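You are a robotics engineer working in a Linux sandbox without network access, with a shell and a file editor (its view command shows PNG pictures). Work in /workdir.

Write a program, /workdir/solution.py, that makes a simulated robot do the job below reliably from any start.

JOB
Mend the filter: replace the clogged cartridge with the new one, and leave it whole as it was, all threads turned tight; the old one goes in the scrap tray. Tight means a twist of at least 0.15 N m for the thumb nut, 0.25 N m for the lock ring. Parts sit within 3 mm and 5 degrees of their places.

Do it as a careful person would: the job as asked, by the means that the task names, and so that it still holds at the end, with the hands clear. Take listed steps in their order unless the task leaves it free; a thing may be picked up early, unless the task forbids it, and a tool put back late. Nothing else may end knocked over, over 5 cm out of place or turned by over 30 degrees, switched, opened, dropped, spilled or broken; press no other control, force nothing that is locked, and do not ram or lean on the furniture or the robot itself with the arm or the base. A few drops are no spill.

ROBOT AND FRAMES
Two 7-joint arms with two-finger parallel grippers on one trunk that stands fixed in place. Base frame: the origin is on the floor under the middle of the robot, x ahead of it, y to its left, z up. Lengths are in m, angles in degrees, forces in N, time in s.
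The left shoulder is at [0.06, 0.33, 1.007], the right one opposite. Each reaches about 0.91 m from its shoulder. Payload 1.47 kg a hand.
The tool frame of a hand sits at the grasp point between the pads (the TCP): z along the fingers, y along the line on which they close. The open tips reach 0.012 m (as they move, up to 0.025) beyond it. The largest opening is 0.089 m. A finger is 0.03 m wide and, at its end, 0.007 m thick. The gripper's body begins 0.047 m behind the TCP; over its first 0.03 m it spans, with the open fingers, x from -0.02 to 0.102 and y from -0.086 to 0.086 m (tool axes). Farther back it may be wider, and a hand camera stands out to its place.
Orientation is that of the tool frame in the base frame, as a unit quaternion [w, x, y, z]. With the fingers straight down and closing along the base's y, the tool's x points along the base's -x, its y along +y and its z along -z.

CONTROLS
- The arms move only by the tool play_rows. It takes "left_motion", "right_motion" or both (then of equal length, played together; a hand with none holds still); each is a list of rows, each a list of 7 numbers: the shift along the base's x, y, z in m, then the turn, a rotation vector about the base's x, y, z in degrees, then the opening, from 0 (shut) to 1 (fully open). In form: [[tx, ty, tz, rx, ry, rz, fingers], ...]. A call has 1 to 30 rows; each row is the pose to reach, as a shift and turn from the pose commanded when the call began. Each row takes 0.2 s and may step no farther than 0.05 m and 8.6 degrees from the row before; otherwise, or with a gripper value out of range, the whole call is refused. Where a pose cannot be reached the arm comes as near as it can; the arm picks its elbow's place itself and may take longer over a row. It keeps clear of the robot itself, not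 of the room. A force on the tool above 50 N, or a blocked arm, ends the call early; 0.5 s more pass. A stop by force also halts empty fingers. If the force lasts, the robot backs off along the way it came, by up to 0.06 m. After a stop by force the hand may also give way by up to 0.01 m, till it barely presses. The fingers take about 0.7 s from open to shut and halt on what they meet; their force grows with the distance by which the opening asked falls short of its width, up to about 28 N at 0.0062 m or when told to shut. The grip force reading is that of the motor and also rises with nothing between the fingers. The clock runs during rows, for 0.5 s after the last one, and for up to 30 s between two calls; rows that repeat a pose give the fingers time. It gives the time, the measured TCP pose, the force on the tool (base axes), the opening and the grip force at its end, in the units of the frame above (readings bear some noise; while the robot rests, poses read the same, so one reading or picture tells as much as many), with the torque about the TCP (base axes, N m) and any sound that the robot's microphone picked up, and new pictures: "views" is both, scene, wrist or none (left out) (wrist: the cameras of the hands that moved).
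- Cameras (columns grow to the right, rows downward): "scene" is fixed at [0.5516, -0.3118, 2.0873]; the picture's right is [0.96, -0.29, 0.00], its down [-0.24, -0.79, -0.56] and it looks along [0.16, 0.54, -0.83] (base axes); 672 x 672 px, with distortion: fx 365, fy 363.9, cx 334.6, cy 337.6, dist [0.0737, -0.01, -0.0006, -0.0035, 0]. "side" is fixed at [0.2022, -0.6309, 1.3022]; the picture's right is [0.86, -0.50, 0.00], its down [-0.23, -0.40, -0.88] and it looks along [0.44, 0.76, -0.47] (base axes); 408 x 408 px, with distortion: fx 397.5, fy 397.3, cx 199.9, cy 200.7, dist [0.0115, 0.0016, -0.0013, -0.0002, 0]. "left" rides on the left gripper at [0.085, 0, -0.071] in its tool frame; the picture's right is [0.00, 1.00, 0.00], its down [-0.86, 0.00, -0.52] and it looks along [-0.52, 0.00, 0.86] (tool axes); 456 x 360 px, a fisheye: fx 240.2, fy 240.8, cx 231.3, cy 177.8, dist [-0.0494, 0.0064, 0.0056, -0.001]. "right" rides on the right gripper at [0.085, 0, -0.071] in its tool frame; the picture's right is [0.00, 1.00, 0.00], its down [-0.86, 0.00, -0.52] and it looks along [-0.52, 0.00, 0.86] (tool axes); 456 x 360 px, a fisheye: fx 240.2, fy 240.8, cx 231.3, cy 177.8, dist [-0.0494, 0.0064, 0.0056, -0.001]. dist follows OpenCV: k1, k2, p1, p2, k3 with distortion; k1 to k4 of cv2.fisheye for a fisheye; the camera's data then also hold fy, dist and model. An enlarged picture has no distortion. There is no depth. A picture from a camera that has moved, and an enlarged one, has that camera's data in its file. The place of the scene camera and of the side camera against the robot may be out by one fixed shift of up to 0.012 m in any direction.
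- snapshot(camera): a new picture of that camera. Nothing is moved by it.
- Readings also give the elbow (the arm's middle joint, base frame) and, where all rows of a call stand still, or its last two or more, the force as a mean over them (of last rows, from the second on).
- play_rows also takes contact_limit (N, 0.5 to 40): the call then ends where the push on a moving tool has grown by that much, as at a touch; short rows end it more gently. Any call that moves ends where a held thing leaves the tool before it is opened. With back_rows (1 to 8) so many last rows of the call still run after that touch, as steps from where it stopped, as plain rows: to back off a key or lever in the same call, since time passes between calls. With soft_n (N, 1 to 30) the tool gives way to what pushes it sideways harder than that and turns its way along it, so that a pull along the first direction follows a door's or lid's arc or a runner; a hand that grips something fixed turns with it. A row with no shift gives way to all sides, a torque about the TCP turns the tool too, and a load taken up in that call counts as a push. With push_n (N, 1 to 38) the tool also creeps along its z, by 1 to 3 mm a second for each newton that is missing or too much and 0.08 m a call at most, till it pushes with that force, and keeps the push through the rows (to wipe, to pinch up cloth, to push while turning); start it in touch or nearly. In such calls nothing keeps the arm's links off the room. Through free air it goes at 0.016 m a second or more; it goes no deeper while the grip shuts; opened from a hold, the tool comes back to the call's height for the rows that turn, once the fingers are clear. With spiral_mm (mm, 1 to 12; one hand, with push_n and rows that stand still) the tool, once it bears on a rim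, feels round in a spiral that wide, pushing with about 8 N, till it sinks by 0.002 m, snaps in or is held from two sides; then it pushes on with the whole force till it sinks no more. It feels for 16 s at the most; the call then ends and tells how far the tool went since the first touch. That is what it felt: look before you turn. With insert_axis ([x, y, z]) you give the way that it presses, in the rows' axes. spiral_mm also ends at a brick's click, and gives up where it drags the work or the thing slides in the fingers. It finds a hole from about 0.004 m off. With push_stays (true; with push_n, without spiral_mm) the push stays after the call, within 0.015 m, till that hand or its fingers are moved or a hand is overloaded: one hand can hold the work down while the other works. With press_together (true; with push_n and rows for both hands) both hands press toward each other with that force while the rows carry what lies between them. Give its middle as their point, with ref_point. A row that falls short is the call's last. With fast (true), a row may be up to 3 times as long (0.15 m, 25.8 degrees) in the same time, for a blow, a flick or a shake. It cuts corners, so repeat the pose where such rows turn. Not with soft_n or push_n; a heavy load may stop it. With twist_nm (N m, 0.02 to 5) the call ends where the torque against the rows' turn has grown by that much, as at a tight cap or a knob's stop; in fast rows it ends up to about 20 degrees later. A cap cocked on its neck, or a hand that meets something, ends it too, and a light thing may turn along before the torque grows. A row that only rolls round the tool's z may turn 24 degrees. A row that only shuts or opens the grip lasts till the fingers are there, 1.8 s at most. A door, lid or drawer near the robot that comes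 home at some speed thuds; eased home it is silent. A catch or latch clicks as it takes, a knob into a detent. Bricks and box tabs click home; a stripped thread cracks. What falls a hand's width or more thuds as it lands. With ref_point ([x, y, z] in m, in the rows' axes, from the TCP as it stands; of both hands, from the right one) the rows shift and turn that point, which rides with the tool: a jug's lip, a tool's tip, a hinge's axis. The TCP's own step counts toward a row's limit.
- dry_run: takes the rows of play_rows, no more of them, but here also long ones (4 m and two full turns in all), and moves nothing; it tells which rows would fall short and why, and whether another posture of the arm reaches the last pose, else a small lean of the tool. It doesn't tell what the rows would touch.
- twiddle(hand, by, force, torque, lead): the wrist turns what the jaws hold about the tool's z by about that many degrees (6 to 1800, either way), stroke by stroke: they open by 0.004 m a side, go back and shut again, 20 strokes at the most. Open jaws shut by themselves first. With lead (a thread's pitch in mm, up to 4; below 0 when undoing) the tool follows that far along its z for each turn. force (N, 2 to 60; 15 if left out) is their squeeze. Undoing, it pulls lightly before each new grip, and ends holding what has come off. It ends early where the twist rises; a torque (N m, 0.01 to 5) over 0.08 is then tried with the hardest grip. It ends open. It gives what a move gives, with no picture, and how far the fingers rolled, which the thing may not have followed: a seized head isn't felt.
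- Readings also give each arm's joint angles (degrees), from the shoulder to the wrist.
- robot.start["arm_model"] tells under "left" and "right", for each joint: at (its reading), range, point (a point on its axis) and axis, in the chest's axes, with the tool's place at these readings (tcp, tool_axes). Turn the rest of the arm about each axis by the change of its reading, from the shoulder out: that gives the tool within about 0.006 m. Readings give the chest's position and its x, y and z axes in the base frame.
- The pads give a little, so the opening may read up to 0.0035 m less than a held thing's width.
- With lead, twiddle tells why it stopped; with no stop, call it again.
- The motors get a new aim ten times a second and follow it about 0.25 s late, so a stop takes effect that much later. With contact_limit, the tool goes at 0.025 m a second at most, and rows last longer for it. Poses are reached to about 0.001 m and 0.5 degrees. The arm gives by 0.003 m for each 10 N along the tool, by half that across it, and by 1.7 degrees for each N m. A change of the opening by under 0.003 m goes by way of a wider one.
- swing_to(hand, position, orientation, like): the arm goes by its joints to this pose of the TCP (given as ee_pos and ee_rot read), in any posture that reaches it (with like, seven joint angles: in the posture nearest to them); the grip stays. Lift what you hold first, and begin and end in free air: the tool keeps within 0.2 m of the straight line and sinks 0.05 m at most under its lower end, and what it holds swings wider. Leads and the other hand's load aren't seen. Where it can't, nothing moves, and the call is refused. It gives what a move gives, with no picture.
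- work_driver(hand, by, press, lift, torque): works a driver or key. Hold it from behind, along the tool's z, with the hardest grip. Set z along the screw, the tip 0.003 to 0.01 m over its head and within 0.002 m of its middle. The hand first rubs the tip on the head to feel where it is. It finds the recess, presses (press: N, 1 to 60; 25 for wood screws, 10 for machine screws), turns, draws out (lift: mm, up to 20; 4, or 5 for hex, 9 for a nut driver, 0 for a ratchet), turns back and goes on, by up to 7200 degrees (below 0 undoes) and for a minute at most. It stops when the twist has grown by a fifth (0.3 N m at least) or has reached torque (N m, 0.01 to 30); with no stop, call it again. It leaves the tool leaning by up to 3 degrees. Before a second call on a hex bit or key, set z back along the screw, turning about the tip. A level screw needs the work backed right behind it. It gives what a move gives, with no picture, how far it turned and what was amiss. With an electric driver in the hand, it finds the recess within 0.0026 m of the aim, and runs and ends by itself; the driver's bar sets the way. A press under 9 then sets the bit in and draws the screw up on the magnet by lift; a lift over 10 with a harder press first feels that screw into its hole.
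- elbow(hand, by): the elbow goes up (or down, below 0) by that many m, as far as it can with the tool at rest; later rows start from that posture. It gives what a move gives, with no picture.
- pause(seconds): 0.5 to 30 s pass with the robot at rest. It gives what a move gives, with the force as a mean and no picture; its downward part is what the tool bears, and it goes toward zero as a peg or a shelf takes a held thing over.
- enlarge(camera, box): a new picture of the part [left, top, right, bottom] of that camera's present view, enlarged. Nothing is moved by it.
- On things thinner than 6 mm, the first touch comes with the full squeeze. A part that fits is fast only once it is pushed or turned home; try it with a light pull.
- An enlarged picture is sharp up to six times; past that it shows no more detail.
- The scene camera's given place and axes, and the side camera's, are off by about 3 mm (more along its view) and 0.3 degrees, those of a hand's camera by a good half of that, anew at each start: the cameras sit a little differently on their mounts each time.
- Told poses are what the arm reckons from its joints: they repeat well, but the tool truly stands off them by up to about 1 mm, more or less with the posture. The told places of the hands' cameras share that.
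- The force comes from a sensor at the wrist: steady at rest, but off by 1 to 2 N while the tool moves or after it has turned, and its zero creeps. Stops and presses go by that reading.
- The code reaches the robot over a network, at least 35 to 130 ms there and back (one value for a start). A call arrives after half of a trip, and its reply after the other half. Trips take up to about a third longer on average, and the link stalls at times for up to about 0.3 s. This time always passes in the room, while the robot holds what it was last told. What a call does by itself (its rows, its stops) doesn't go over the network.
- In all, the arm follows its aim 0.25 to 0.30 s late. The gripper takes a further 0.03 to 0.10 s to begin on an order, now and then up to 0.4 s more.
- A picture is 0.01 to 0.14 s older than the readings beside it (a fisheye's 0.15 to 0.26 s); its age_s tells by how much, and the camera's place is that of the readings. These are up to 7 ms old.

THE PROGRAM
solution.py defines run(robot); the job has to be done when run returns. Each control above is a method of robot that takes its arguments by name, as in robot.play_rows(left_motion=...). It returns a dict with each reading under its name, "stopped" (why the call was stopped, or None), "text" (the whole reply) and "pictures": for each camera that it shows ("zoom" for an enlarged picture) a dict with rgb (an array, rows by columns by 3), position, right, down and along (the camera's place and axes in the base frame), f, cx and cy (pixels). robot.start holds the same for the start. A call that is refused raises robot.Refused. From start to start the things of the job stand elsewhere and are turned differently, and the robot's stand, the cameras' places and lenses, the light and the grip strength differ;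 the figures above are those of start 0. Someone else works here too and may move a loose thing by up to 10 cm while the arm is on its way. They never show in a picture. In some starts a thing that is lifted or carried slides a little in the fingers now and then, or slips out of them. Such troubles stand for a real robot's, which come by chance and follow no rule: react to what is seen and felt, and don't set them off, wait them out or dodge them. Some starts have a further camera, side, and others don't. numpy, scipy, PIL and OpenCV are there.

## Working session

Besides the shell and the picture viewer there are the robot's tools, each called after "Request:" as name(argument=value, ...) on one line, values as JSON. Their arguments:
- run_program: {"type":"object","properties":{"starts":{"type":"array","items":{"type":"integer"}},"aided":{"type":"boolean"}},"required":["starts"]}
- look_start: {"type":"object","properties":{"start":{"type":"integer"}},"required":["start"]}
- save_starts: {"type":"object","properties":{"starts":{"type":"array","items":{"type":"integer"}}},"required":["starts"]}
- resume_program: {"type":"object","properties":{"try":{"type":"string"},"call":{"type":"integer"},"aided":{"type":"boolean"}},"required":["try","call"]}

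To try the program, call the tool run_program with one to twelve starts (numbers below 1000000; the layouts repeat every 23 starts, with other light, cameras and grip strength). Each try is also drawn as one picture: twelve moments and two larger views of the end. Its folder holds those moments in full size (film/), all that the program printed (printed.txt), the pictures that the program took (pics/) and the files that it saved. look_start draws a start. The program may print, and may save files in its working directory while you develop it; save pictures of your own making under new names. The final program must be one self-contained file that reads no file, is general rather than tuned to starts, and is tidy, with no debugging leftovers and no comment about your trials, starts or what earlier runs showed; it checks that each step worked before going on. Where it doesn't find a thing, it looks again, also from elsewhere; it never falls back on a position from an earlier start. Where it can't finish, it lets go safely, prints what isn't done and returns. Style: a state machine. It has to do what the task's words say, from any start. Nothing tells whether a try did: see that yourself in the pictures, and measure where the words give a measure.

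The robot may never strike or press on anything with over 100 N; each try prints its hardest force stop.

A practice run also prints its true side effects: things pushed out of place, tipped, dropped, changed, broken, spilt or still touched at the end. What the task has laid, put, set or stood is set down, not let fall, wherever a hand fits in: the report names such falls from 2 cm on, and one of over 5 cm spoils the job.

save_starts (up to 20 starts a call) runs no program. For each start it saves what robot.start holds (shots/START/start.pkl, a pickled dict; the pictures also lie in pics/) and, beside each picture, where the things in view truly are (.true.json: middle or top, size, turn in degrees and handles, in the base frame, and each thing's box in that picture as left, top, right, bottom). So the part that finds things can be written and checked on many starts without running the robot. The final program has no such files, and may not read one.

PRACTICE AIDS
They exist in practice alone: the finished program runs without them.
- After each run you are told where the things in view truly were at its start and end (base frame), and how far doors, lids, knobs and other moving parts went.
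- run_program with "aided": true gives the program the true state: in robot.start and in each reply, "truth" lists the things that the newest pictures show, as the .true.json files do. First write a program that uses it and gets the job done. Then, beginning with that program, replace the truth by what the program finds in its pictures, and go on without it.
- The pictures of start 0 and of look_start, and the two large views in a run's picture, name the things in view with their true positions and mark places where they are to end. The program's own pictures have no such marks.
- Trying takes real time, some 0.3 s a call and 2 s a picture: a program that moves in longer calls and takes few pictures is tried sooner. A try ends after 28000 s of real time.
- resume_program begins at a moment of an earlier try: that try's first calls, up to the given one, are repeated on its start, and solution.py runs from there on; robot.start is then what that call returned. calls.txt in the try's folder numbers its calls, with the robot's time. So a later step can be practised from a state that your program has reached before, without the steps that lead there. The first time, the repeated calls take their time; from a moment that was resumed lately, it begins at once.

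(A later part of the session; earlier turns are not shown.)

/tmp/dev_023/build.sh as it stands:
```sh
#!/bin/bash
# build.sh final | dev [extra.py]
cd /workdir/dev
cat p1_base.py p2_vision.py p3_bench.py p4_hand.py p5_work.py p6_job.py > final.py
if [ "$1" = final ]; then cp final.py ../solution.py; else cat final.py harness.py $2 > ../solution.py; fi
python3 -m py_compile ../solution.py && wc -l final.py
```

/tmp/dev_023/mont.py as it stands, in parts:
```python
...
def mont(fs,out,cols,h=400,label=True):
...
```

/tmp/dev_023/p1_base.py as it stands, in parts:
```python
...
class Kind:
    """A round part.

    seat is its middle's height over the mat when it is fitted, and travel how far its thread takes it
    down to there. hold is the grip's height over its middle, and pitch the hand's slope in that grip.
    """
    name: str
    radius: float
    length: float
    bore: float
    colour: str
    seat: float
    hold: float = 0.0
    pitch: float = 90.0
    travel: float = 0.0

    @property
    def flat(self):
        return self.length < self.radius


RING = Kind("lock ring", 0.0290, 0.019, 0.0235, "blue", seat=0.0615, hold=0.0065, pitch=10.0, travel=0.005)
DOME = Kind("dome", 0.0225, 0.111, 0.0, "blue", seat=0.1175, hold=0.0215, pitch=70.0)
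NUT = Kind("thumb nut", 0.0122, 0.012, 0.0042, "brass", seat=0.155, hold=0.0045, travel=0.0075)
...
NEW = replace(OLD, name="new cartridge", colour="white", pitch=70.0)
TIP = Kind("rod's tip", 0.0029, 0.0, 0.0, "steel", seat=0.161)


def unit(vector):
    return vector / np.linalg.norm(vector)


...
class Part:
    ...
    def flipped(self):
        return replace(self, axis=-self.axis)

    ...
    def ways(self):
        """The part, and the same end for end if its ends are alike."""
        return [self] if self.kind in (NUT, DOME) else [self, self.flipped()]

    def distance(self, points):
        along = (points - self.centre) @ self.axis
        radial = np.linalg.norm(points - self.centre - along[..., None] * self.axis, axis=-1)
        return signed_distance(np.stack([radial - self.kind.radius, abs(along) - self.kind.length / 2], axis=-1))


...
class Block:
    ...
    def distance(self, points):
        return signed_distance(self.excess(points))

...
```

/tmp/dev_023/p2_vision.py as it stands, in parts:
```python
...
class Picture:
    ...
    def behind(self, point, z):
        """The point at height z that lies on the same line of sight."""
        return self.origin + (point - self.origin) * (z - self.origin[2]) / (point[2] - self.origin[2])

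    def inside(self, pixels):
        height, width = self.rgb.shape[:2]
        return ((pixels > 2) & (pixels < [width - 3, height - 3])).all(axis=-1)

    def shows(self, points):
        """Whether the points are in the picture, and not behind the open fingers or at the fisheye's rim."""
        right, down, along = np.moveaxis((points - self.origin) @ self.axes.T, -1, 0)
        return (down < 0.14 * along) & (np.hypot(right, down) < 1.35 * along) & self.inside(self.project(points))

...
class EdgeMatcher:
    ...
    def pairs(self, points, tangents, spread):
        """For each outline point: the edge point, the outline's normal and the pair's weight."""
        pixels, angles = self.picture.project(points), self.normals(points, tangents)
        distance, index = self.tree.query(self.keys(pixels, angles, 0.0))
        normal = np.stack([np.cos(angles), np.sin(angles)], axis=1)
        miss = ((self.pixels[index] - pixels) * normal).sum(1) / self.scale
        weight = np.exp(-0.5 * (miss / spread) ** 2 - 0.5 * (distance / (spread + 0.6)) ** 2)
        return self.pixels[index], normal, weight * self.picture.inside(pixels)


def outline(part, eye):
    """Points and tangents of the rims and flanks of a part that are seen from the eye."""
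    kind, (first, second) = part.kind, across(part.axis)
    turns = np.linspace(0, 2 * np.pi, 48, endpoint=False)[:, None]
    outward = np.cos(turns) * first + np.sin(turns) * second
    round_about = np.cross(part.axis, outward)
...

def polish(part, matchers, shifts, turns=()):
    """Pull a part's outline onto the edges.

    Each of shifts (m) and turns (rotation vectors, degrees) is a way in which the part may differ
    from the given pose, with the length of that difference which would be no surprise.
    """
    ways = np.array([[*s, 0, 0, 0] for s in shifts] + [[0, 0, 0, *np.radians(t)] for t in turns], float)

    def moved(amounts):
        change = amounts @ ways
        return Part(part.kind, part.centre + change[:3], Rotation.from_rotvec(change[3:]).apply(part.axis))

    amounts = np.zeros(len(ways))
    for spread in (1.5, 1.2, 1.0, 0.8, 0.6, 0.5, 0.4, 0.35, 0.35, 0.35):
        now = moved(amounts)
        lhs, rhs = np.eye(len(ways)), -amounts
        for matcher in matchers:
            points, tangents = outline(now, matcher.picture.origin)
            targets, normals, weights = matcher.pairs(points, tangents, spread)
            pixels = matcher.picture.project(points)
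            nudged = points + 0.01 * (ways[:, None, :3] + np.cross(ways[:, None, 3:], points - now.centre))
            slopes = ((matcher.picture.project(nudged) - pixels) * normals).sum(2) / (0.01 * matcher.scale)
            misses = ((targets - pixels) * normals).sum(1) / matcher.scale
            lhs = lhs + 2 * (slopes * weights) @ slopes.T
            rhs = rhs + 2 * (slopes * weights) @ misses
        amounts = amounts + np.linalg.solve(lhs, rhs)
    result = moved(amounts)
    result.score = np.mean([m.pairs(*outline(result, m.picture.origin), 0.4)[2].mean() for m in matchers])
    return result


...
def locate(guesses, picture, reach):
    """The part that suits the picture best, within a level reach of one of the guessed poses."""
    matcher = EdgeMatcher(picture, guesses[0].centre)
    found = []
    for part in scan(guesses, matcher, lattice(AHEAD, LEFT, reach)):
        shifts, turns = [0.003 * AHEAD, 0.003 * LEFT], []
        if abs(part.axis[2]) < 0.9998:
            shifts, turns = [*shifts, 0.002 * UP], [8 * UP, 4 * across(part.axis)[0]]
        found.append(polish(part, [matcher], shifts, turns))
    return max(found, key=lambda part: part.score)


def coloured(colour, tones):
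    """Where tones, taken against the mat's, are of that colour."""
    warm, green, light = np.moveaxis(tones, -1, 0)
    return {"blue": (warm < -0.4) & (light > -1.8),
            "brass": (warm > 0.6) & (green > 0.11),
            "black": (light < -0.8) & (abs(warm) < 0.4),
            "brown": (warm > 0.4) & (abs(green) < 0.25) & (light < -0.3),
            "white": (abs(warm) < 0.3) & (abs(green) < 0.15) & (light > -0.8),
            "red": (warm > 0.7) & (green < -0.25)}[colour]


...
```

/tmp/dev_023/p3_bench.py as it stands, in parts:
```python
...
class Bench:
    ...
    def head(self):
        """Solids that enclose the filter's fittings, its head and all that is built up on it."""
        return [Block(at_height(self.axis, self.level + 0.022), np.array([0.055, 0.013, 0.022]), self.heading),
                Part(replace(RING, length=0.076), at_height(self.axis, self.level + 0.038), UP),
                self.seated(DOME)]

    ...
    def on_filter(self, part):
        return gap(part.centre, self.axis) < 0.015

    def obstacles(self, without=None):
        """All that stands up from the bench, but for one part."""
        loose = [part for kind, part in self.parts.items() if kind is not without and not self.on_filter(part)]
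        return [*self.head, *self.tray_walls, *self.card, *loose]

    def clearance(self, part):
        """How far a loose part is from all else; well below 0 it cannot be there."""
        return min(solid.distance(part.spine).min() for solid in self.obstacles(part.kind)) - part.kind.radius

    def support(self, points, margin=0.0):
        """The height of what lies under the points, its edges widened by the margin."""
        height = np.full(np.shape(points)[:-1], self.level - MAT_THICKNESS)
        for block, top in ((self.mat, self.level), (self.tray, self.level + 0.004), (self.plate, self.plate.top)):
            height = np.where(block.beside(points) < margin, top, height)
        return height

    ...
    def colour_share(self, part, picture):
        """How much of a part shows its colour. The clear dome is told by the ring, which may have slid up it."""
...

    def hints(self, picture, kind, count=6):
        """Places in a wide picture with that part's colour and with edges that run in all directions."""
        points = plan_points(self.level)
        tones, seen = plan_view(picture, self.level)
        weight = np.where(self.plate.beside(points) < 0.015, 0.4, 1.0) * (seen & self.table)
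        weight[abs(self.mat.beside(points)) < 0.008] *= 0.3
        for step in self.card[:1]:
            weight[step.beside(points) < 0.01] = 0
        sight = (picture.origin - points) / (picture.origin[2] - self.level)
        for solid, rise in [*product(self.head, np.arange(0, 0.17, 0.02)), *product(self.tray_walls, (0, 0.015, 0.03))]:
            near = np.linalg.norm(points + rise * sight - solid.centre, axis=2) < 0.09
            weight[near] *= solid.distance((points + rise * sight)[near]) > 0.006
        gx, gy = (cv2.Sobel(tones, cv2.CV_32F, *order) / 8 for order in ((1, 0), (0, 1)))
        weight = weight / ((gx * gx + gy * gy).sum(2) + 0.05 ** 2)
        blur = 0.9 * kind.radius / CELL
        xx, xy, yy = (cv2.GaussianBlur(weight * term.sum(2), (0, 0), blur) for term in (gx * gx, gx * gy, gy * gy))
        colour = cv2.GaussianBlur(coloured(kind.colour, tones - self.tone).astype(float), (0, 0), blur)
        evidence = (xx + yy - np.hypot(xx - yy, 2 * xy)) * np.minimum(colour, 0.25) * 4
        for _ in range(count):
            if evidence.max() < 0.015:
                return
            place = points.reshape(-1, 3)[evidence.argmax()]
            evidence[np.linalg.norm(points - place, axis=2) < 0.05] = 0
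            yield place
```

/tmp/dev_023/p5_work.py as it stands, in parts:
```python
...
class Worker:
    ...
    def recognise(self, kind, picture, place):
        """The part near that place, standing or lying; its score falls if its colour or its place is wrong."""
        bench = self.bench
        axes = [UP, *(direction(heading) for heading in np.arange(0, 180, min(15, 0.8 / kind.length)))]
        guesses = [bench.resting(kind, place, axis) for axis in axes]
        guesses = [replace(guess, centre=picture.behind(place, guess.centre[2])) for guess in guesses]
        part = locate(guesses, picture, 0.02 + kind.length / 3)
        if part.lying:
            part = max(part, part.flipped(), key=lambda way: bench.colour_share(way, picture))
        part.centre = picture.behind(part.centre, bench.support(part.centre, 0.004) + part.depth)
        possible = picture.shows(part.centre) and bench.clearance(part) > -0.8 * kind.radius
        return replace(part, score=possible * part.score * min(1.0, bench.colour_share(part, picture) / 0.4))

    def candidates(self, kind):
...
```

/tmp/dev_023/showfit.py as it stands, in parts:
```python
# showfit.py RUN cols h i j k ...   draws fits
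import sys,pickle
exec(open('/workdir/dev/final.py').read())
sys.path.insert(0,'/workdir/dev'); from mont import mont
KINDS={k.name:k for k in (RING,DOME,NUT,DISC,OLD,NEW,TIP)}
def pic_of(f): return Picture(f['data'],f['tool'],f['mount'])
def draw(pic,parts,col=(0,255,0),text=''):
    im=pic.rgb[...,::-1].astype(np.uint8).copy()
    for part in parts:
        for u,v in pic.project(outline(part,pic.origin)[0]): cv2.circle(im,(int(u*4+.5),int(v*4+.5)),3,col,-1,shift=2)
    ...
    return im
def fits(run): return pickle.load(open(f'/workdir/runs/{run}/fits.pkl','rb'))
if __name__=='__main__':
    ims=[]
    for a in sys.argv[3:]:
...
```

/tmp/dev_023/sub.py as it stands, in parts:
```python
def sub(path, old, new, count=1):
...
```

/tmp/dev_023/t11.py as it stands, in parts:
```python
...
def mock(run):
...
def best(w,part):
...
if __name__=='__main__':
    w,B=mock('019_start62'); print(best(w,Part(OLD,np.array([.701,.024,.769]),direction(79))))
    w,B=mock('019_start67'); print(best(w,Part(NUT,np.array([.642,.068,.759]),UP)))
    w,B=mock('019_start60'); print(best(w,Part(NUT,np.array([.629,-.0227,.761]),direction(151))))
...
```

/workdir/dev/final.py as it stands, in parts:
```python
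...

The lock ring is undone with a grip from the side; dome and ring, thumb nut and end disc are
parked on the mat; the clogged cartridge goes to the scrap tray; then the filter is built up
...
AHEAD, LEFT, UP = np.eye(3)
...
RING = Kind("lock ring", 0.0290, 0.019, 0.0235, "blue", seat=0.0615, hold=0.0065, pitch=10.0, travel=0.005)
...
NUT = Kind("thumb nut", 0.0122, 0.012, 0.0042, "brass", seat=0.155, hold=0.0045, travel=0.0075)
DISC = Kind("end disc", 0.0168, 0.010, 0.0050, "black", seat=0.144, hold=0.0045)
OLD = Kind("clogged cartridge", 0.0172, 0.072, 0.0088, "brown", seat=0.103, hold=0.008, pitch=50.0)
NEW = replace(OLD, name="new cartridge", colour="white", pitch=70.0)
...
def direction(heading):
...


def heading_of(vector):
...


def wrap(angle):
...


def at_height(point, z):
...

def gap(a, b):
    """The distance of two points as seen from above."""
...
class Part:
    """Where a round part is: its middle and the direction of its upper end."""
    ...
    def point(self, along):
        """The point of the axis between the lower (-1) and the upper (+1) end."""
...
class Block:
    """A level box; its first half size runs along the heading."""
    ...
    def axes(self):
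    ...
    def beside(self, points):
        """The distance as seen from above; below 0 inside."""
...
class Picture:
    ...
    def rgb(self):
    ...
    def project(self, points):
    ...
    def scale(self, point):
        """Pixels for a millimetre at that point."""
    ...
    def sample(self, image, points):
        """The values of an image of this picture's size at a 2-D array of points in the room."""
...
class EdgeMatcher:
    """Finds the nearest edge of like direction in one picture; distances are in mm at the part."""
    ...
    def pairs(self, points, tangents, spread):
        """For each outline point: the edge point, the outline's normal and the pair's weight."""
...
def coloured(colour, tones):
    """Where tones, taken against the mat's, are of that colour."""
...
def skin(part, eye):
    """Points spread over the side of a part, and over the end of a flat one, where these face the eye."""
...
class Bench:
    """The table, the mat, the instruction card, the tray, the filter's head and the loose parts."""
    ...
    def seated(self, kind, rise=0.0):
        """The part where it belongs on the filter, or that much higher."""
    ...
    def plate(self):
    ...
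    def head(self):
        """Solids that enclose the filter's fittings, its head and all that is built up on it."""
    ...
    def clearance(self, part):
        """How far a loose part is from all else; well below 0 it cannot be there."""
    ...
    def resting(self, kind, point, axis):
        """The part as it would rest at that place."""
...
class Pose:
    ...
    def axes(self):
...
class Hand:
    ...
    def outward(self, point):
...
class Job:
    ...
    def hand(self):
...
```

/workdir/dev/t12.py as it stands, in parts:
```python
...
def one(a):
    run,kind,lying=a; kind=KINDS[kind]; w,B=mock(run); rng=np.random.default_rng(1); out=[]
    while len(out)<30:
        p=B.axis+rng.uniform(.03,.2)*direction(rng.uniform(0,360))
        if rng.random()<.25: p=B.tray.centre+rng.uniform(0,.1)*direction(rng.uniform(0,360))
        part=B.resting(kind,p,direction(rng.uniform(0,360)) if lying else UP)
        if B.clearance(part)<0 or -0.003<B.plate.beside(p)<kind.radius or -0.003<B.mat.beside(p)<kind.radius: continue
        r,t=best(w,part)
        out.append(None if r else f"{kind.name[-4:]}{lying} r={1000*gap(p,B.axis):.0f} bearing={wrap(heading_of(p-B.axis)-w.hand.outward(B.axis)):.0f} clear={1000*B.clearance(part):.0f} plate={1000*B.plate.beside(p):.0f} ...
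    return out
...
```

```bash
cd /workdir; cat > dev/t13.py <<'E'
# coverage near the filter, variants
import sys; sys.path.insert(0,'/workdir/dev')
import showfit as S
from t11 import *
V=sys.argv[1]
if 's' in V:
    S.Bench.head=property(lambda self:[Block(at_height(self.axis, self.level + 0.022), np.array([0.055, 0.013, 0.022]), self.heading),
                Part(replace(RING, length=0.076), at_height(self.axis, self.level + 0.038), UP), self.seated(OLD), self.seated(DISC), self.seated(NUT)])
if 'o' in V:
    S.clear_opening=lambda kind: 2*kind.radius+(0.010 if kind in (NUT,DISC) else 0.02)
def one(a):
    run,kind,lying=a; kind=KINDS[kind]; w,B=mock(run); rng=np.random.default_rng(1); out=[]
    while len(out)<20:
        p=B.axis+rng.uniform(.03,.085)*direction(rng.uniform(0,360))
        part=B.resting(kind,p,direction(rng.uniform(0,360)) if lying else UP)
        if B.clearance(part)<0 or -0.003<B.plate.beside(p)<kind.radius or -0.003<B.mat.beside(p)<kind.radius: continue
        r,t=best(w,part)
        out.append(None if r else f"{kind.name[-4:]}{lying} r={1000*gap(p,B.axis):.0f} bearing={wrap(heading_of(p-B.axis)-w.hand.outward(B.axis)):.0f} clear={1000*B.clearance(part):.0f} plate={1000*B.plate.beside(p):.0f} tray={1000*B.tray.beside(p):.0f} far={gap(p,w.hand.shoulder):.2f} ax={wrap(heading_of(part.axis)-w.hand.outward(p)):.0f}")
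    return out
if __name__=='__main__':
    w,B=mock('023_start83'); print(best(w,Part(DISC,np.array([.646,.16,.766]),UP)))
    R=sum(Pool(2).map(one,[(r,k,0) for r in ('019_start62','019_start67','023_start83') for k in ('thumb nut','end disc')]),[])
    print(V,len(R),sum(r is None for r in R))
    if 'v' in V: print(*[r for r in R if r],sep='\n')
E
for v in - s sov; do python3 dev/t13.py $v; done
```

```text
(None, 2.0)
- 120 89
(None, 2.4)
s 120 95
(None, 2.2)
sov 120 96
 nut0 r=47 bearing=149 clear=3 plate=-27 tray=318 far=0.54 ax=-6
 nut0 r=47 bearing=160 clear=5 plate=-21 tray=309 far=0.54 ax=-5
 nut0 r=64 bearing=-33 clear=11 plate=-19 tray=263 far=0.64 ax=-0
 nut0 r=45 bearing=-1 clear=4 plate=-14 tray=297 far=0.63 ax=-3
 nut0 r=42 bearing=-133 clear=1 plate=-17 tray=263 far=0.56 ax=-0
disc0 r=58 bearing=-21 clear=12 plate=-13 tray=277 far=0.64 ax=-2
disc0 r=47 bearing=160 clear=1 plate=-21 tray=309 far=0.54 ax=-5
disc0 r=64 bearing=-33 clear=6 plate=-19 tray=263 far=0.64 ax=-0
disc0 r=52 bearing=-1 clear=6 plate=-8 tray=297 far=0.64 ax=-3
 nut0 r=60 bearing=14 clear=14 plate=-16 tray=154 far=0.72 ax=3
 nut0 r=57 bearing=-3 clear=15 plate=-7 tray=137 far=0.72 ax=5
 nut0 r=55 bearing=27 clear=0 plate=-29 tray=161 far=0.71 ax=2
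 nut0 r=45 bearing=7 clear=4 plate=-22 tray=141 far=0.71 ax=4
 nut0 r=62 bearing=13 clear=16 plate=-14 tray=154 far=0.72 ax=3
 nut0 r=75 bearing=-37 clear=34 plate=20 tray=97 far=0.72 ax=8
disc0 r=60 bearing=14 clear=9 plate=-16 tray=154 far=0.72 ax=3
disc0 r=48 bearing=-72 clear=2 plate=-16 tray=84 far=0.68 ax=8
disc0 r=57 bearing=-3 clear=11 plate=-7 tray=137 far=0.72 ax=5
disc0 r=62 bearing=13 clear=11 plate=-14 tray=154 far=0.72 ax=3
disc0 r=75 bearing=-37 clear=30 plate=20 tray=97 far=0.72 ax=8
disc0 r=76 bearing=27 clear=8 plate=-13 tray=175 far=0.73 ax=2
 nut0 r=45 bearing=14 clear=4 plate=-10 tray=245 far=0.66 ax=11
 nut0 r=42 bearing=-118 clear=1 plate=-24 tray=206 far=0.60 ax=15
disc0 r=52 bearing=14 clear=6 plate=-3 tray=245 far=0.67 ax=11
```

```bash
cd /workdir; cat > dev/t14.py <<'E'
import sys; sys.path.insert(0,'/workdir/dev')
from t11 import *
w,B=mock('023_start83'); F=fits('023_start83'); ims=[]
for i in (21,23,29,32):
    pic=pic_of(F[i]); im=cv2.resize(pic.rgb[...,::-1].astype(np.uint8),None,fx=1,fy=1)
    im=np.clip(im.astype(float)*1.6,0,255).astype(np.uint8)
    blk=B.head[0]
    c=np.array([(x,y,z) for x in (-1,1) for y in (-1,1) for z in (-1,1)])*blk.half@blk.axes.T+blk.centre
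    px=pic.project(c).astype(int)
    for a in range(8):
        for b in range(a):
            if bin(a^b).count('1')==1: cv2.line(im,tuple(px[a]),tuple(px[b]),(0,255,255),1)
    for z in (.761,.80,.825):
        for t in range(0,360,6):
            u,v=pic.project(at_height(B.axis,z)+.029*direction(t)); cv2.circle(im,(int(u),int(v)),1,(0,255,0),-1)
    ims.append(im)
mont(ims,'/workdir/v/a.jpg',2,500); print(B.axis,B.heading)
E
python3 dev/t14.py
```

```text
[0.66760309 0.2032787  0.        ] 98
```

View /workdir/v/a.jpg

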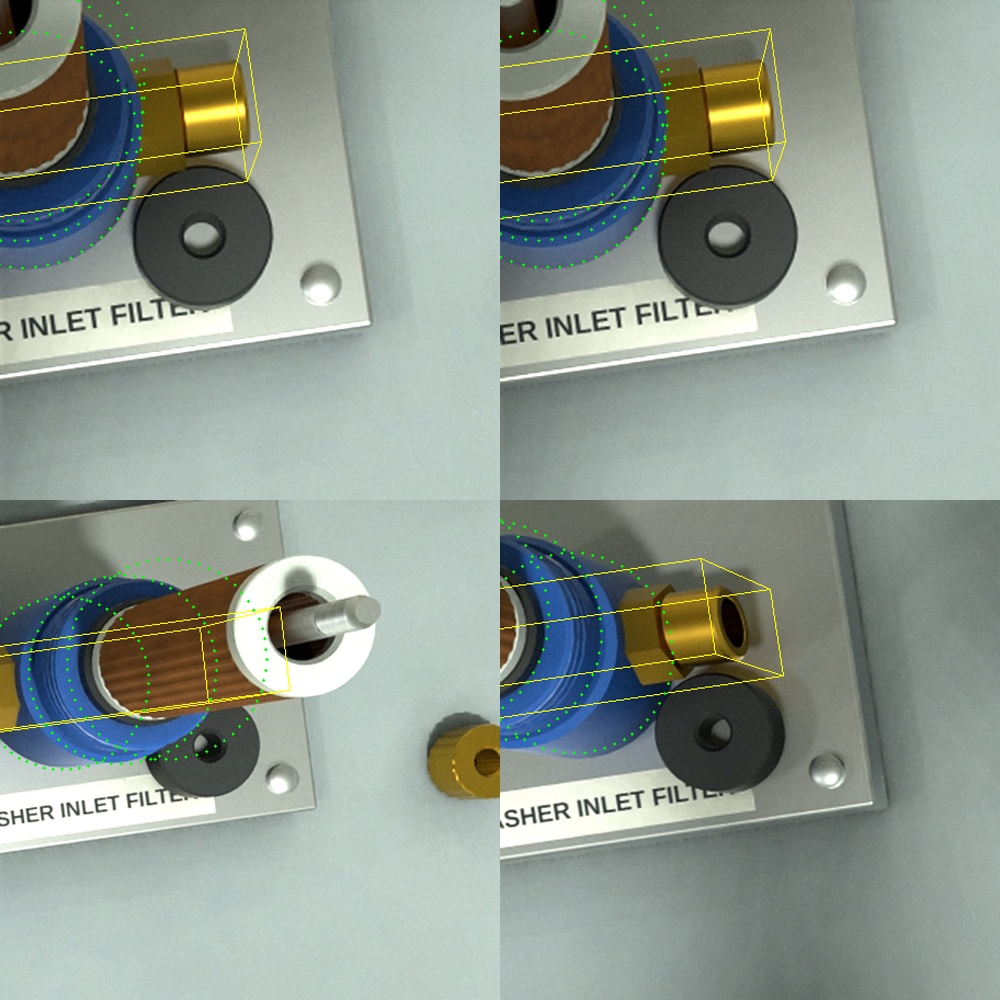

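```bash
cd /workdir; time python3 dev/t9.py '023_*'
```

```text
TRUE
  dome 0.4/4mmL[80#56] 0.41/3mmL[80#59] 0.44/4mmL[80#55] 0.44/4mmL[80#73] 0.47/4mmL 0.48/4mmL 0.49/3mmL 0.56/2mm 0.58/1mm 0.6/2mm 
  thumb nut 0.61/3mm 0.62/3mm 0.63/1mm 0.69/2mm 0.7/2mm 0.73/2mm 0.73/1mm 0.75/1mm 0.75/2mm 0.77/0mm 0.77/2mmL 0.86/2mmL 
  end disc 0.0/28mmL[75#29] 0.0/61mmL[75#36] 0.0/48mmL[75#66] 0.0/78mmL[82#38] 0.0/61mmL[82#68] 0.0/63mmL[82#89] 0.0/38mmL[83#37] 0.33/1mm[75#47] 0.34/17mmL[82#37] 0.36/9mm[82#76] 0.47/8mm[82#33] 0.49/58mmL[82#43] 0.51/7mmL[75#35] 0.55/0mm 0.62/2mm 0.62/1mm 0.62/2mm 0.64/1mm 0.65/1mm 0.65/1mm 0.65/2mm 0.73/0mm 
  clogged cartridge 0.0/3mmL[78#20] 0.0/7mmL[78#22] 0.0/2mmL[78#24] 0.0/52mmL[78#27] 0.0/2mmL[78#32] 0.0/4mmL[78#38] 0.0/52mmL[78#53] 0.0/4mmL[78#88] 0.0/7mmL[78#93] 0.0/4mmL[78#119] 0.19/31mmL[72#35] 0.4/14mmL[72#34] 0.41/28mmL[78#26] 0.43/3mmL[81#20] 0.43/5mmL[81#21] 0.43/5mmL[81#27] 0.45/6mmL[81#32] 0.48/9mmL[72#28] 0.51/9mmL[72#29] 0.51/28mmL[78#52] 0.69/8mmL[72#40] 0.91/2mmL 
  new cartridge 0.46/4mmL 0.46/4mmL 0.51/7mmL[74#46] 0.6/1mm 0.66/4mm 0.67/2mm 0.67/2mm 0.68/3mm 0.69/1mm 0.69/1mm 0.71/1mm 0.73/3mm 0.75/5mm 0.75/2mmL 0.76/1mm 0.8/2mm 0.9/1mmL 0.93/2mmL 0.94/2mmL 
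FALSE
  dome 0.02L 0.03L 0.3L[80#58] 0.32L[80#64] (9)
  thumb nut  (10)
  end disc 0.03L 0.03L 0.13L 0.14L 0.36L[83#77] 0.38[80#29] 0.43L[82#42] 0.53L[82#74] (83)
  clogged cartridge 0.02L 0.03L 0.03L 0.05L 0.05L 0.07L 0.07L 0.12L 0.16L 0.16L 0.17L 0.18L 0.19L 0.2L 0.21L 0.24L 0.29L[72#31] 0.29L[78#30] 0.31L[78#42] 0.34L[78#36] 0.35L[78#56] 0.36L[72#39] 0.37L[78#31] 0.39L[78#29] 0.4L[78#57] (38)
  new cartridge 0.2L 0.22L 0.24L 0.25L 0.31L[76#28] 0.34L[72#46] (19)
real	3m9.319s
user	5m55.026s
sys	0m14.843s
```

```bash
cd /workdir; cat runs/023_start78/printed.txt runs/023_start75/printed.txt runs/023_start76/printed.txt; python3 dev/showfit.py 5 270 023_start78 20 22 26 88 119 023_start75 29 35 47 023_start72 28 29 34 40 023_start80 29 55 58
```

```text
injected ('scrap_old', 'move', 'set_down', 1, 0.4800970921511474)
SCRAP_OLD: the clogged cartridge slipped out
injected ('fit_new', 'move', 'thread_on', 1, 0.6214033734702)
FIT_NEW: the new cartridge slipped out
injected ('fit_nut', 'move', 'thread_on', 1, 0.4511685379939516)
FIT_NUT: the thumb nut slipped out
The filter is mended.
visits {'SCRAP_OLD': 2, 'FIT_NEW': 3, 'FIT_NUT': 2} real 2260
injected ('park_dome', 'move', 'set_down', 1, 0.40999647975412)
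PARK_DOME: the dome slipped out
injected ('fit_disc', 'move', 'thread_on', 1, 0.531454137611815)
FIT_DISC: the end disc slipped out
FIT_DISC: the fingers missed the end disc
injected ('fit_nut', 'move', 'lift', 1, 0.9200442384400493)
FIT_NUT: the thumb nut slipped out
The filter is mended.
visits {'PARK_DOME': 2, 'FIT_DISC': 4, 'FIT_NUT': 2, 'FIT_DOME': 2} real 1558
injected ('park_disc', 'move', 'set_down', 1, 0.6442217957892326)
PARK_DISC: the end disc slipped out
injected ('fit_new', 'move', 'lift', 1, 0.7000315082511324)
FIT_NEW: the new cartridge slipped out
injected ('fit_dome', 'move', 'lift', 1, 0.5972281035289668)
FIT_DOME: the dome slipped out
The filter is mended.
visits {'PARK_DISC': 2, 'FIT_NEW': 2, 'FIT_DOME': 2} real 1836
```

View /workdir/v/a.jpg

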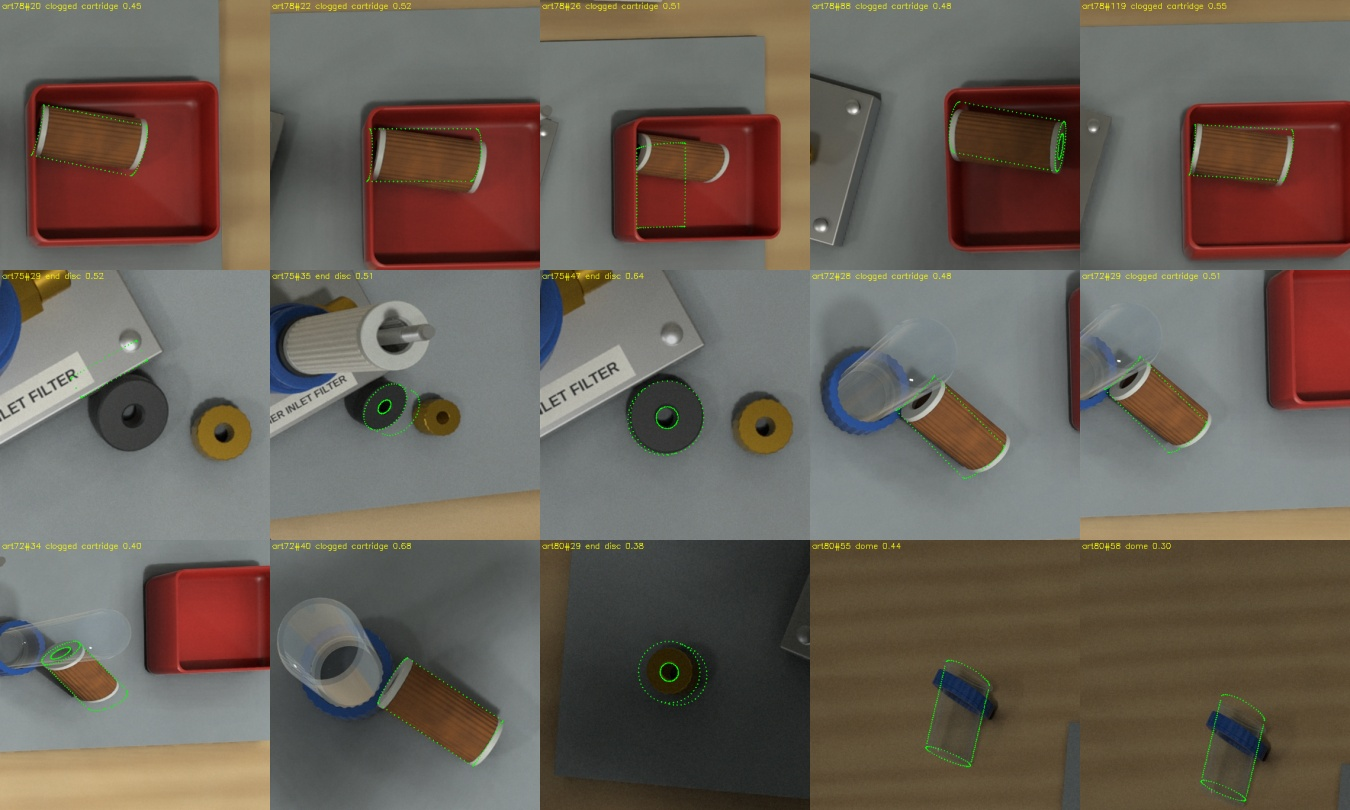

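```bash
cd /workdir; cat > dev/t15.py <<'E'
import sys,glob; sys.path.insert(0,'/workdir/dev')
from showfit import *
from multiprocessing import Pool
def one(run):
    out=[]
    for i,f in enumerate(fits(run)):
        k=KINDS[f['guesses'][0][0]]; p=Part(k,*f['found']); t=f['truth'].get(k.name)
        if k not in (NUT,DISC,OLD,NEW) or not t or f['tone'] is None or np.linalg.norm(p.centre-t['centre'])>.004: continue
        pic=pic_of(f); pts=skin(p,pic.origin)
        if not len(pts): continue
        tn=np.median(pic.sample(pic.tones,pts[None])[0]-f['tone'],axis=0); prof=None
        share=coloured(k.colour,pic.sample(pic.tones,pts[None])-f['tone']).mean()
        if k is NUT and p.upright and p.centre[2]<.78:
            rs=np.arange(3.0,7.1,.5)/1000
            pts=p.point(1)+rs[:,None,None]*np.array([direction(a) for a in range(0,360,10)])
            prof=np.median(pic.sample(pic.tones,pts)[...,2],axis=1); prof-=prof[-1]
        out.append((run[-2:],i,k.name,len(f['guesses'])>4,p.centre[2]<.82,tn,share,t['tilt'],prof,pic.scale(p.centre),np.linalg.norm(pic.origin-p.centre)))
    return out
R=sum(Pool(2).map(one,[x.split('/')[-1] for x in sorted(glob.glob('/workdir/runs/019_*')+glob.glob('/workdir/runs/023_*'))]),[])
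pickle.dump(R,open('/tmp/t15.pkl','wb'))
for k in (NUT,DISC,OLD,NEW):
  for wide in (1,0):
    L=[r for r in R if r[2]==k.name and r[4] and r[3]==wide]; T=np.array([r[5] for r in L])
    print(k.name,wide,len(L),'warm',np.percentile(T[:,0],[0,5,50,95,100]).round(2),'green',np.percentile(T[:,1],[0,5,50,95,100]).round(2),'light',np.percentile(T[:,2],[0,5,50,95,100]).round(2),'share',np.percentile([r[6] for r in L],[0,5,20,50]).round(2))
for tilt in (0,180):
  for wide in (1,0):
    P=np.array([r[8] for r in R if r[8] is not None and abs(r[7]-tilt)<5 and r[3]==wide]); print(tilt,wide,len(P)); print(np.percentile(P,[0,50,100],axis=0).round(2))
E
python3 dev/t15.py
```

```text
thumb nut 1 88 warm [0.8  0.87 1.66 2.43 2.49] green [0.05 0.06 0.26 0.38 0.51] light [-1.62 -1.57 -1.14 -0.62 -0.44] share [0.43 0.43 0.49 0.52]
thumb nut 0 155 warm [0.66 0.86 1.32 1.7  1.81] green [-0.53  0.23  0.37  0.52  0.58] light [-2.01 -1.81 -1.09 -0.63 -0.53] share [0.22 0.63 0.75 0.89]
end disc 1 107 warm [0.   0.02 0.04 0.06 0.06] green [-0.02 -0.01 -0.01  0.01  0.02] light [-1.54 -1.5  -1.06 -0.87 -0.77] share [0.21 0.55 0.68 0.89]
end disc 0 142 warm [0.01 0.03 0.05 0.09 0.15] green [-0.02 -0.01  0.    0.02  0.03] light [-2.42 -2.2  -1.51 -1.02 -0.83] share [0.52 0.55 0.58 0.91]
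clogged cartridge 1 42 warm [0.94 0.95 0.96 1.04 1.05] green [-0.   -0.    0.    0.02  0.03] light [-1.24 -1.19 -0.75 -0.65 -0.59] share [0.84 0.85 0.93 1.  ]
clogged cartridge 0 18 warm [0.95 0.95 1.04 1.18 1.21] green [-0.05 -0.04 -0.03  0.03  0.04] light [-1.43 -1.43 -1.08 -0.87 -0.78] share [0.92 0.92 0.95 1.  ]
new cartridge 1 20 warm [0.1  0.1  0.11 0.15 0.16] green [-0.   -0.    0.    0.02  0.02] light [-0.34 -0.32 -0.03  0.3   0.46] share [1. 1. 1. 1.]
new cartridge 0 81 warm [0.11 0.11 0.2  0.24 0.25] green [0.   0.01 0.02 0.03 0.03] light [-0.6  -0.49 -0.32 -0.06  0.28] share [0.88 0.93 0.97 1.  ]
0 1 72
[[-1.48 -1.37 -1.11 -0.48 -0.08 -0.   -0.01 -0.01  0.  ]
 [-0.97 -0.98 -0.84 -0.34 -0.05  0.01  0.    0.    0.  ]
 [ 0.7   0.65  0.57  0.33  0.05  0.02  0.01  0.01  0.  ]]
0 0 94
[[-2.23 -2.2  -2.2  -1.27 -0.16 -0.11 -0.07 -0.04  0.  ]
 [-1.61 -1.53 -1.56 -0.7   0.01  0.01  0.01  0.    0.  ]
 [ 0.2   0.19  0.16  0.19  0.33  0.27  0.18  0.11  0.  ]]
180 1 10
[[-1.33 -1.23 -1.15 -0.83 -0.53 -0.21 -0.05 -0.01  0.  ]
 [-0.5  -0.52 -0.32 -0.   -0.03 -0.02  0.02 -0.    0.  ]
 [ 0.52  0.56  0.51  0.22  0.15  0.07  0.05  0.02  0.  ]]
180 0 29
[[-2.29 -2.25 -2.21 -1.99 -1.52 -0.66 -0.28 -0.09  0.  ]
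 [-1.25 -1.22 -1.09 -0.85 -0.67 -0.21 -0.    0.    0.  ]
 [ 0.7   0.67  0.64  0.42  0.35  0.14  0.06  0.08  0.  ]]
```

```bash
cd /workdir; cat > dev/t16.py <<'E'
import sys,glob; sys.path.insert(0,'/workdir/dev')
from showfit import *
from multiprocessing import Pool
def one(run):
    out=[]
    for i,f in enumerate(fits(run)):
        k=KINDS[f['guesses'][0][0]]; p=Part(k,*f['found']); t=f['truth'].get(k.name)
        if k is not NUT or not t or np.linalg.norm(p.centre-t['centre'])>.004 or not p.upright or p.centre[2]>.78 or 5<t['tilt']<175: continue
        pic=pic_of(f); m=EdgeMatcher(pic,p.centre); d=np.array([direction(a) for a in range(0,360,10)])
        sup=[m.pairs(p.point(1)+r*d,np.cross(UP,d),0.3)[2].mean() for r in (.0042,.005,.0052,.0054,.0056,.0058)]
        out.append((run[-6:],i,len(f['guesses'])>4,t['tilt']>90,sup,np.linalg.norm(pic.origin-p.centre),f['reach']))
    return out
R=sum(Pool(2).map(one,[x.split('/')[-1] for x in sorted(glob.glob('/workdir/runs/018_*')+glob.glob('/workdir/runs/019_*')+glob.glob('/workdir/runs/023_*'))]),[])
for reach in (.006,.015,None):
  for up in (0,1):
    P=np.array([r[4] for r in R if r[3]==up and (r[6]==reach or reach is None and r[2])]); print(reach,up,len(P)); print(np.percentile(P,[0,10,50,90,100],axis=0).round(2).T.tolist())
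E
python3 dev/t16.py
```

```text
0.006 0 38
[[0.28, 0.43, 0.51, 0.59, 0.71], [0.26, 0.38, 0.46, 0.57, 0.67], [0.12, 0.16, 0.21, 0.34, 0.4], [0.03, 0.06, 0.13, 0.22, 0.3], [0.01, 0.03, 0.12, 0.26, 0.3], [0.0, 0.03, 0.16, 0.29, 0.32]]
0.006 1 11
[[0.31, 0.32, 0.45, 0.51, 0.53], [0.37, 0.41, 0.45, 0.51, 0.51], [0.35, 0.38, 0.52, 0.7, 0.71], [0.32, 0.34, 0.54, 0.75, 0.84], [0.27, 0.31, 0.5, 0.66, 0.75], [0.27, 0.33, 0.43, 0.5, 0.51]]
0.015 0 99
[[0.29, 0.41, 0.49, 0.75, 0.84], [0.08, 0.22, 0.35, 0.47, 0.57], [0.01, 0.07, 0.13, 0.22, 0.36], [0.0, 0.02, 0.04, 0.11, 0.23], [0.0, 0.01, 0.05, 0.1, 0.18], [0.0, 0.02, 0.08, 0.14, 0.23]]
0.015 1 20
[[0.48, 0.49, 0.56, 0.76, 0.79], [0.16, 0.26, 0.41, 0.45, 0.47], [0.42, 0.51, 0.66, 0.71, 0.74], [0.59, 0.65, 0.78, 0.9, 0.9], [0.54, 0.58, 0.67, 0.78, 0.78], [0.34, 0.38, 0.45, 0.49, 0.54]]
None 0 99
[[0.56, 0.59, 0.65, 0.84, 0.88], [0.12, 0.14, 0.2, 0.24, 0.28], [0.03, 0.04, 0.05, 0.09, 0.12], [0.0, 0.01, 0.01, 0.09, 0.13], [0.0, 0.0, 0.0, 0.12, 0.13], [0.0, 0.0, 0.0, 0.08, 0.09]]
None 1 11
[[0.18, 0.34, 0.55, 0.66, 0.67], [0.23, 0.26, 0.37, 0.45, 0.59], [0.22, 0.24, 0.43, 0.69, 0.77], [0.3, 0.32, 0.44, 0.67, 0.92], [0.18, 0.36, 0.44, 0.74, 0.75], [0.08, 0.16, 0.39, 0.5, 0.59]]
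```

```bash
cd /workdir; cat > /tmp/e1.py <<'E'
from sub import sub
# --- vision
sub('p2_vision.py','''        return self.pixels[index], normal, weight * self.picture.inside(pixels)

''','''        return self.pixels[index], normal, weight * self.picture.inside(pixels)

    def backing(self, points, tangents):
        """How well an outline lies on edges, from 0 to 1. Edges that all run one way count for little."""
        _, normals, weights = self.pairs(points, tangents, 0.4)
        return np.sqrt(abs(np.linalg.det((normals.T * weights) @ normals) / np.linalg.det(normals.T @ normals)))

''')
sub('p2_vision.py','''def polish(part, matchers, shifts, turns=()):''','''def polish(part, matcher, shifts, turns):''')
sub('p2_vision.py','''        lhs, rhs = np.eye(len(ways)), -amounts
        for matcher in matchers:
            points, tangents = outline(now, matcher.picture.origin)
            targets, normals, weights = matcher.pairs(points, tangents, spread)
            pixels = matcher.picture.project(points)
            nudged = points + 0.01 * (ways[:, None, :3] + np.cross(ways[:, None, 3:], points - now.centre))
            slopes = ((matcher.picture.project(nudged) - pixels) * normals).sum(2) / (0.01 * matcher.scale)
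            misses = ((targets - pixels) * normals).sum(1) / matcher.scale
            lhs = lhs + 2 * (slopes * weights) @ slopes.T
            rhs = rhs + 2 * (slopes * weights) @ misses
        amounts = amounts + np.linalg.solve(lhs, rhs)
    result = moved(amounts)
    result.score = np.mean([m.pairs(*outline(result, m.picture.origin), 0.4)[2].mean() for m in matchers])
    return result
''','''        points, tangents = outline(now, picture.origin)
        targets, normals, weights = matcher.pairs(points, tangents, spread)
        pixels = picture.project(points)
        nudged = points + 0.01 * (ways[:, None, :3] + np.cross(ways[:, None, 3:], points - now.centre))
        slopes = ((picture.project(nudged) - pixels) * normals).sum(2) / (0.01 * matcher.scale)
        misses = ((targets - pixels) * normals).sum(1) / matcher.scale
        weighted = 2 * slopes * weights
        amounts = amounts + np.linalg.solve(np.eye(len(ways)) + weighted @ slopes.T, weighted @ misses - amounts)
    result = moved(amounts)
    return replace(result, score=matcher.backing(*outline(result, picture.origin)))
''')
sub('p2_vision.py','''    amounts = np.zeros(len(ways))
    for spread''','''    picture, amounts = matcher.picture, np.zeros(len(ways))
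    for spread''')
sub('p2_vision.py','polish(part, [matcher], shifts, turns)','polish(part, matcher, shifts, turns)')
sub('p2_vision.py','''"black": (light < -0.8) & (abs(warm) < 0.4),''','''"black": (light < -0.6) & (abs(warm) < 0.3),''')
sub('p2_vision.py','''def coloured(colour, tones):''','''def shows_countersink(nut, picture):
    """Whether a standing nut has its underside up, where its bore is countersunk."""
    outward = np.array([direction(heading) for heading in range(0, 360, 10)])
    rim = at_height(nut.centre, nut.top) + COUNTERSINK * outward
    return EdgeMatcher(picture, nut.centre).backing(rim, np.cross(UP, outward)) > 0.42


def coloured(colour, tones):''')
sub('p1_base.py','''TIP = Kind("rod's tip", 0.0029, 0.0, 0.0, "steel", seat=0.161)
''','''TIP = Kind("rod's tip", 0.0029, 0.0, 0.0, "steel", seat=0.161)
COUNTERSINK = 0.0054
''')
sub('p1_base.py','''    @property
    def depth(self):''','''    @property
    def tilted(self):
        """Whether it lies or leans."""
        return abs(self.axis[2]) < 0.97

    @property
    def depth(self):''')
# --- bench
sub('p3_bench.py','''        return min(solid.distance(part.spine).min() for solid in self.obstacles(part.kind)) - part.kind.radius''',
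'''        radius = part.kind.radius
        core = part.centre + (part.spine - part.centre) * max(0.0, 1 - 2 * radius / part.kind.length)
        return min(solid.distance(core).min() for solid in self.obstacles(part.kind)) - radius''')
sub('p3_bench.py','''        return [Block(at_height(self.axis, self.level + 0.022), np.array([0.055, 0.013, 0.022]), self.heading),
                Part(replace(RING, length=0.076), at_height(self.axis, self.level + 0.038), UP),
                self.seated(DOME)]''','''        is_open = DOME in self.parts and not self.on_filter(self.parts[DOME])
        return [Block(at_height(self.axis, self.level + 0.022), np.array([0.055, 0.013, 0.022]), self.heading),
                Part(replace(RING, length=0.076), at_height(self.axis, self.level + 0.038), UP),
                *map(self.seated, (OLD, DISC, NUT) if is_open else (DOME,))]''')
sub('p3_bench.py','''    def hints(self''','''    def verified(self, part, picture):
        """A fitted part, with a lower score if its colour or its place is wrong."""
        possible = picture.shows(part.centre) and self.clearance(part) > -0.8 * part.kind.radius
        return replace(part, score=possible * part.score * min(1.0, self.colour_share(part, picture) / 0.4))

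    def hints(self''')
# --- work
sub('p5_work.py','''        """The part near that place, standing or lying; its score falls if its colour or its place is wrong."""
        bench = self.bench
        axes = [UP, *(direction(heading) for heading in np.arange(0, 180, min(15, 0.8 / kind.length)))]
        guesses = [bench.resting(kind, place, axis) for axis in axes]
        guesses = [replace(guess, centre=picture.behind(place, guess.centre[2])) for guess in guesses]
        part = locate(guesses, picture, 0.02 + kind.length / 3)
        if part.lying:
            part = max(part, part.flipped(), key=lambda way: bench.colour_share(way, picture))
        part.centre = picture.behind(part.centre, bench.support(part.centre, 0.004) + part.depth)
        possible = picture.shows(part.centre) and bench.clearance(part) > -0.8 * kind.radius
        return replace(part, score=possible * part.score * min(1.0, bench.colour_share(part, picture) / 0.4))
''','''        """The part near that place: standing, lying or, if it is flat, leaning on something."""
        bench, found = self.bench, []
        lying = [direction(heading) for heading in np.arange(0, 180, min(15, 0.8 / kind.length))]
        leaning = [unit(UP + slope * direction(heading)) for slope in (0.4, 0.8) for heading in range(0, 360, 40)]
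        for axes in ([UP], lying, leaning) if kind.flat else ([UP], lying):
            guesses = [bench.resting(kind, place, axis) for axis in axes]
            guesses = [replace(guess, centre=picture.behind(place, guess.centre[2])) for guess in guesses]
            part = locate(guesses, picture, 0.02 + kind.length / 3)
            if part.lying:
                part = max(part, part.flipped(), key=lambda way: bench.colour_share(way, picture))
            part.centre = picture.behind(part.centre, bench.support(part.centre, 0.004) + part.depth)
            if part.tilted or axes is not leaning:
                found.append(bench.verified(part, picture))
        return max(found, key=lambda part: part.score)
''')
E
PYTHONPATH=dev python3 /tmp/e1.py && dev/build.sh final && cat > dev/t17.py <<'E'
# old vs new score on the saved fits (not searches)
import sys,glob; sys.path.insert(0,'/workdir/dev')
from showfit import *
from multiprocessing import Pool
def one(run):
    out=[]
    for i,f in enumerate(fits(run)):
        k=KINDS[f['guesses'][0][0]]; p=Part(k,*f['found']); t=f['truth'].get({'dome':'filter dome',"rod's tip":'filter head'}.get(k.name,k.name))
        if not t or len(f['guesses'])>4: continue
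        ok=gap(p.centre,t['centre'])<.003 and (k is TIP or abs(p.centre[2]-t['centre'][2])<.005)
        pic=pic_of(f); s=EdgeMatcher(pic,p.centre).backing(*outline(p,pic.origin))
        out.append((k.name,f['reach'],ok,p.score,s,run[-2:],i))
    return out
R=sum(Pool(2).map(one,[x.split('/')[-1] for x in sorted(glob.glob('/workdir/runs/019_*')+glob.glob('/workdir/runs/023_*'))]),[])
for key in sorted({r[:3] for r in R}):
    P=np.array([r[3:5] for r in R if r[:3]==key]); print(key,len(P),*np.percentile(P,[0,10,50,90,100],axis=0).round(2).T.tolist())
E
python3 dev/t17.py
```

```text
1748 final.py
('clogged cartridge', 0.015, np.False_) 23 [0.1, 0.25, 0.33, 0.65, 0.74] [0.1, 0.19, 0.31, 0.63, 0.73]
('clogged cartridge', 0.015, np.True_) 34 [0.54, 0.57, 0.65, 0.73, 0.79] [0.54, 0.57, 0.65, 0.72, 0.79]
('dome', 0.015, np.False_) 3 [0.43, 0.44, 0.47, 0.52, 0.54] [0.41, 0.41, 0.45, 0.48, 0.49]
('end disc', 0.006, np.False_) 2 [0.42, 0.42, 0.43, 0.44, 0.44] [0.42, 0.42, 0.43, 0.44, 0.44]
('end disc', 0.006, np.True_) 80 [0.48, 0.55, 0.58, 0.62, 0.65] [0.47, 0.55, 0.58, 0.62, 0.64]
('end disc', 0.012, np.True_) 25 [0.52, 0.56, 0.64, 0.69, 0.71] [0.52, 0.55, 0.64, 0.68, 0.71]
('end disc', 0.015, np.False_) 34 [0.26, 0.33, 0.36, 0.44, 0.58] [0.21, 0.27, 0.33, 0.42, 0.58]
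('end disc', 0.015, np.True_) 99 [0.35, 0.61, 0.64, 0.7, 0.71] [0.34, 0.61, 0.64, 0.7, 0.71]
('lock ring', 0.006, np.False_) 1 [0.33, 0.33, 0.33, 0.33, 0.33] [0.31, 0.31, 0.31, 0.31, 0.31]
('lock ring', 0.006, np.True_) 43 [0.4, 0.46, 0.5, 0.55, 0.57] [0.4, 0.46, 0.5, 0.55, 0.57]
('lock ring', 0.015, np.True_) 57 [0.39, 0.52, 0.56, 0.58, 0.6] [0.4, 0.52, 0.55, 0.58, 0.6]
('new cartridge', 0.006, np.True_) 55 [0.39, 0.49, 0.55, 0.62, 0.73] [0.37, 0.48, 0.55, 0.62, 0.73]
('new cartridge', 0.015, np.False_) 33 [0.14, 0.15, 0.24, 0.49, 0.57] [0.13, 0.15, 0.25, 0.45, 0.58]
('new cartridge', 0.015, np.True_) 52 [0.62, 0.65, 0.71, 0.76, 0.91] [0.6, 0.64, 0.7, 0.75, 0.91]
("rod's tip", 0.0016, np.False_) 5 [0.93, 0.94, 0.97, 0.98, 0.98] [0.93, 0.94, 0.97, 0.98, 0.98]
("rod's tip", 0.0016, True) 156 [0.36, 0.76, 0.95, 0.97, 0.98] [0.35, 0.75, 0.95, 0.97, 0.98]
("rod's tip", 0.005, np.False_) 3 [0.64, 0.66, 0.71, 0.76, 0.77] [0.64, 0.65, 0.7, 0.76, 0.77]
("rod's tip", 0.005, True) 118 [0.61, 0.89, 0.93, 0.96, 0.98] [0.6, 0.89, 0.93, 0.96, 0.98]
("rod's tip", 0.012, True) 34 [0.91, 0.92, 0.94, 0.96, 0.97] [0.91, 0.92, 0.94, 0.96, 0.97]
('thumb nut', 0.006, np.True_) 64 [0.41, 0.57, 0.67, 0.74, 0.75] [0.41, 0.57, 0.65, 0.73, 0.75]
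('thumb nut', 0.012, np.False_) 7 [0.72, 0.72, 0.75, 0.82, 0.83] [0.72, 0.72, 0.75, 0.82, 0.83]
('thumb nut', 0.012, np.True_) 129 [0.61, 0.67, 0.73, 0.8, 0.83] [0.62, 0.67, 0.73, 0.8, 0.83]
('thumb nut', 0.015, np.False_) 7 [0.25, 0.31, 0.54, 0.68, 0.79] [0.23, 0.29, 0.54, 0.68, 0.79]
('thumb nut', 0.015, np.True_) 114 [0.6, 0.71, 0.75, 0.81, 0.87] [0.6, 0.71, 0.75, 0.81, 0.84]
('thumb nut', 0.045, np.False_) 2 [0.57, 0.57, 0.59, 0.61, 0.62] [0.58, 0.58, 0.6, 0.62, 0.62]
('thumb nut', 0.045, np.True_) 22 [0.49, 0.55, 0.6, 0.65, 0.72] [0.49, 0.55, 0.61, 0.65, 0.72]
```

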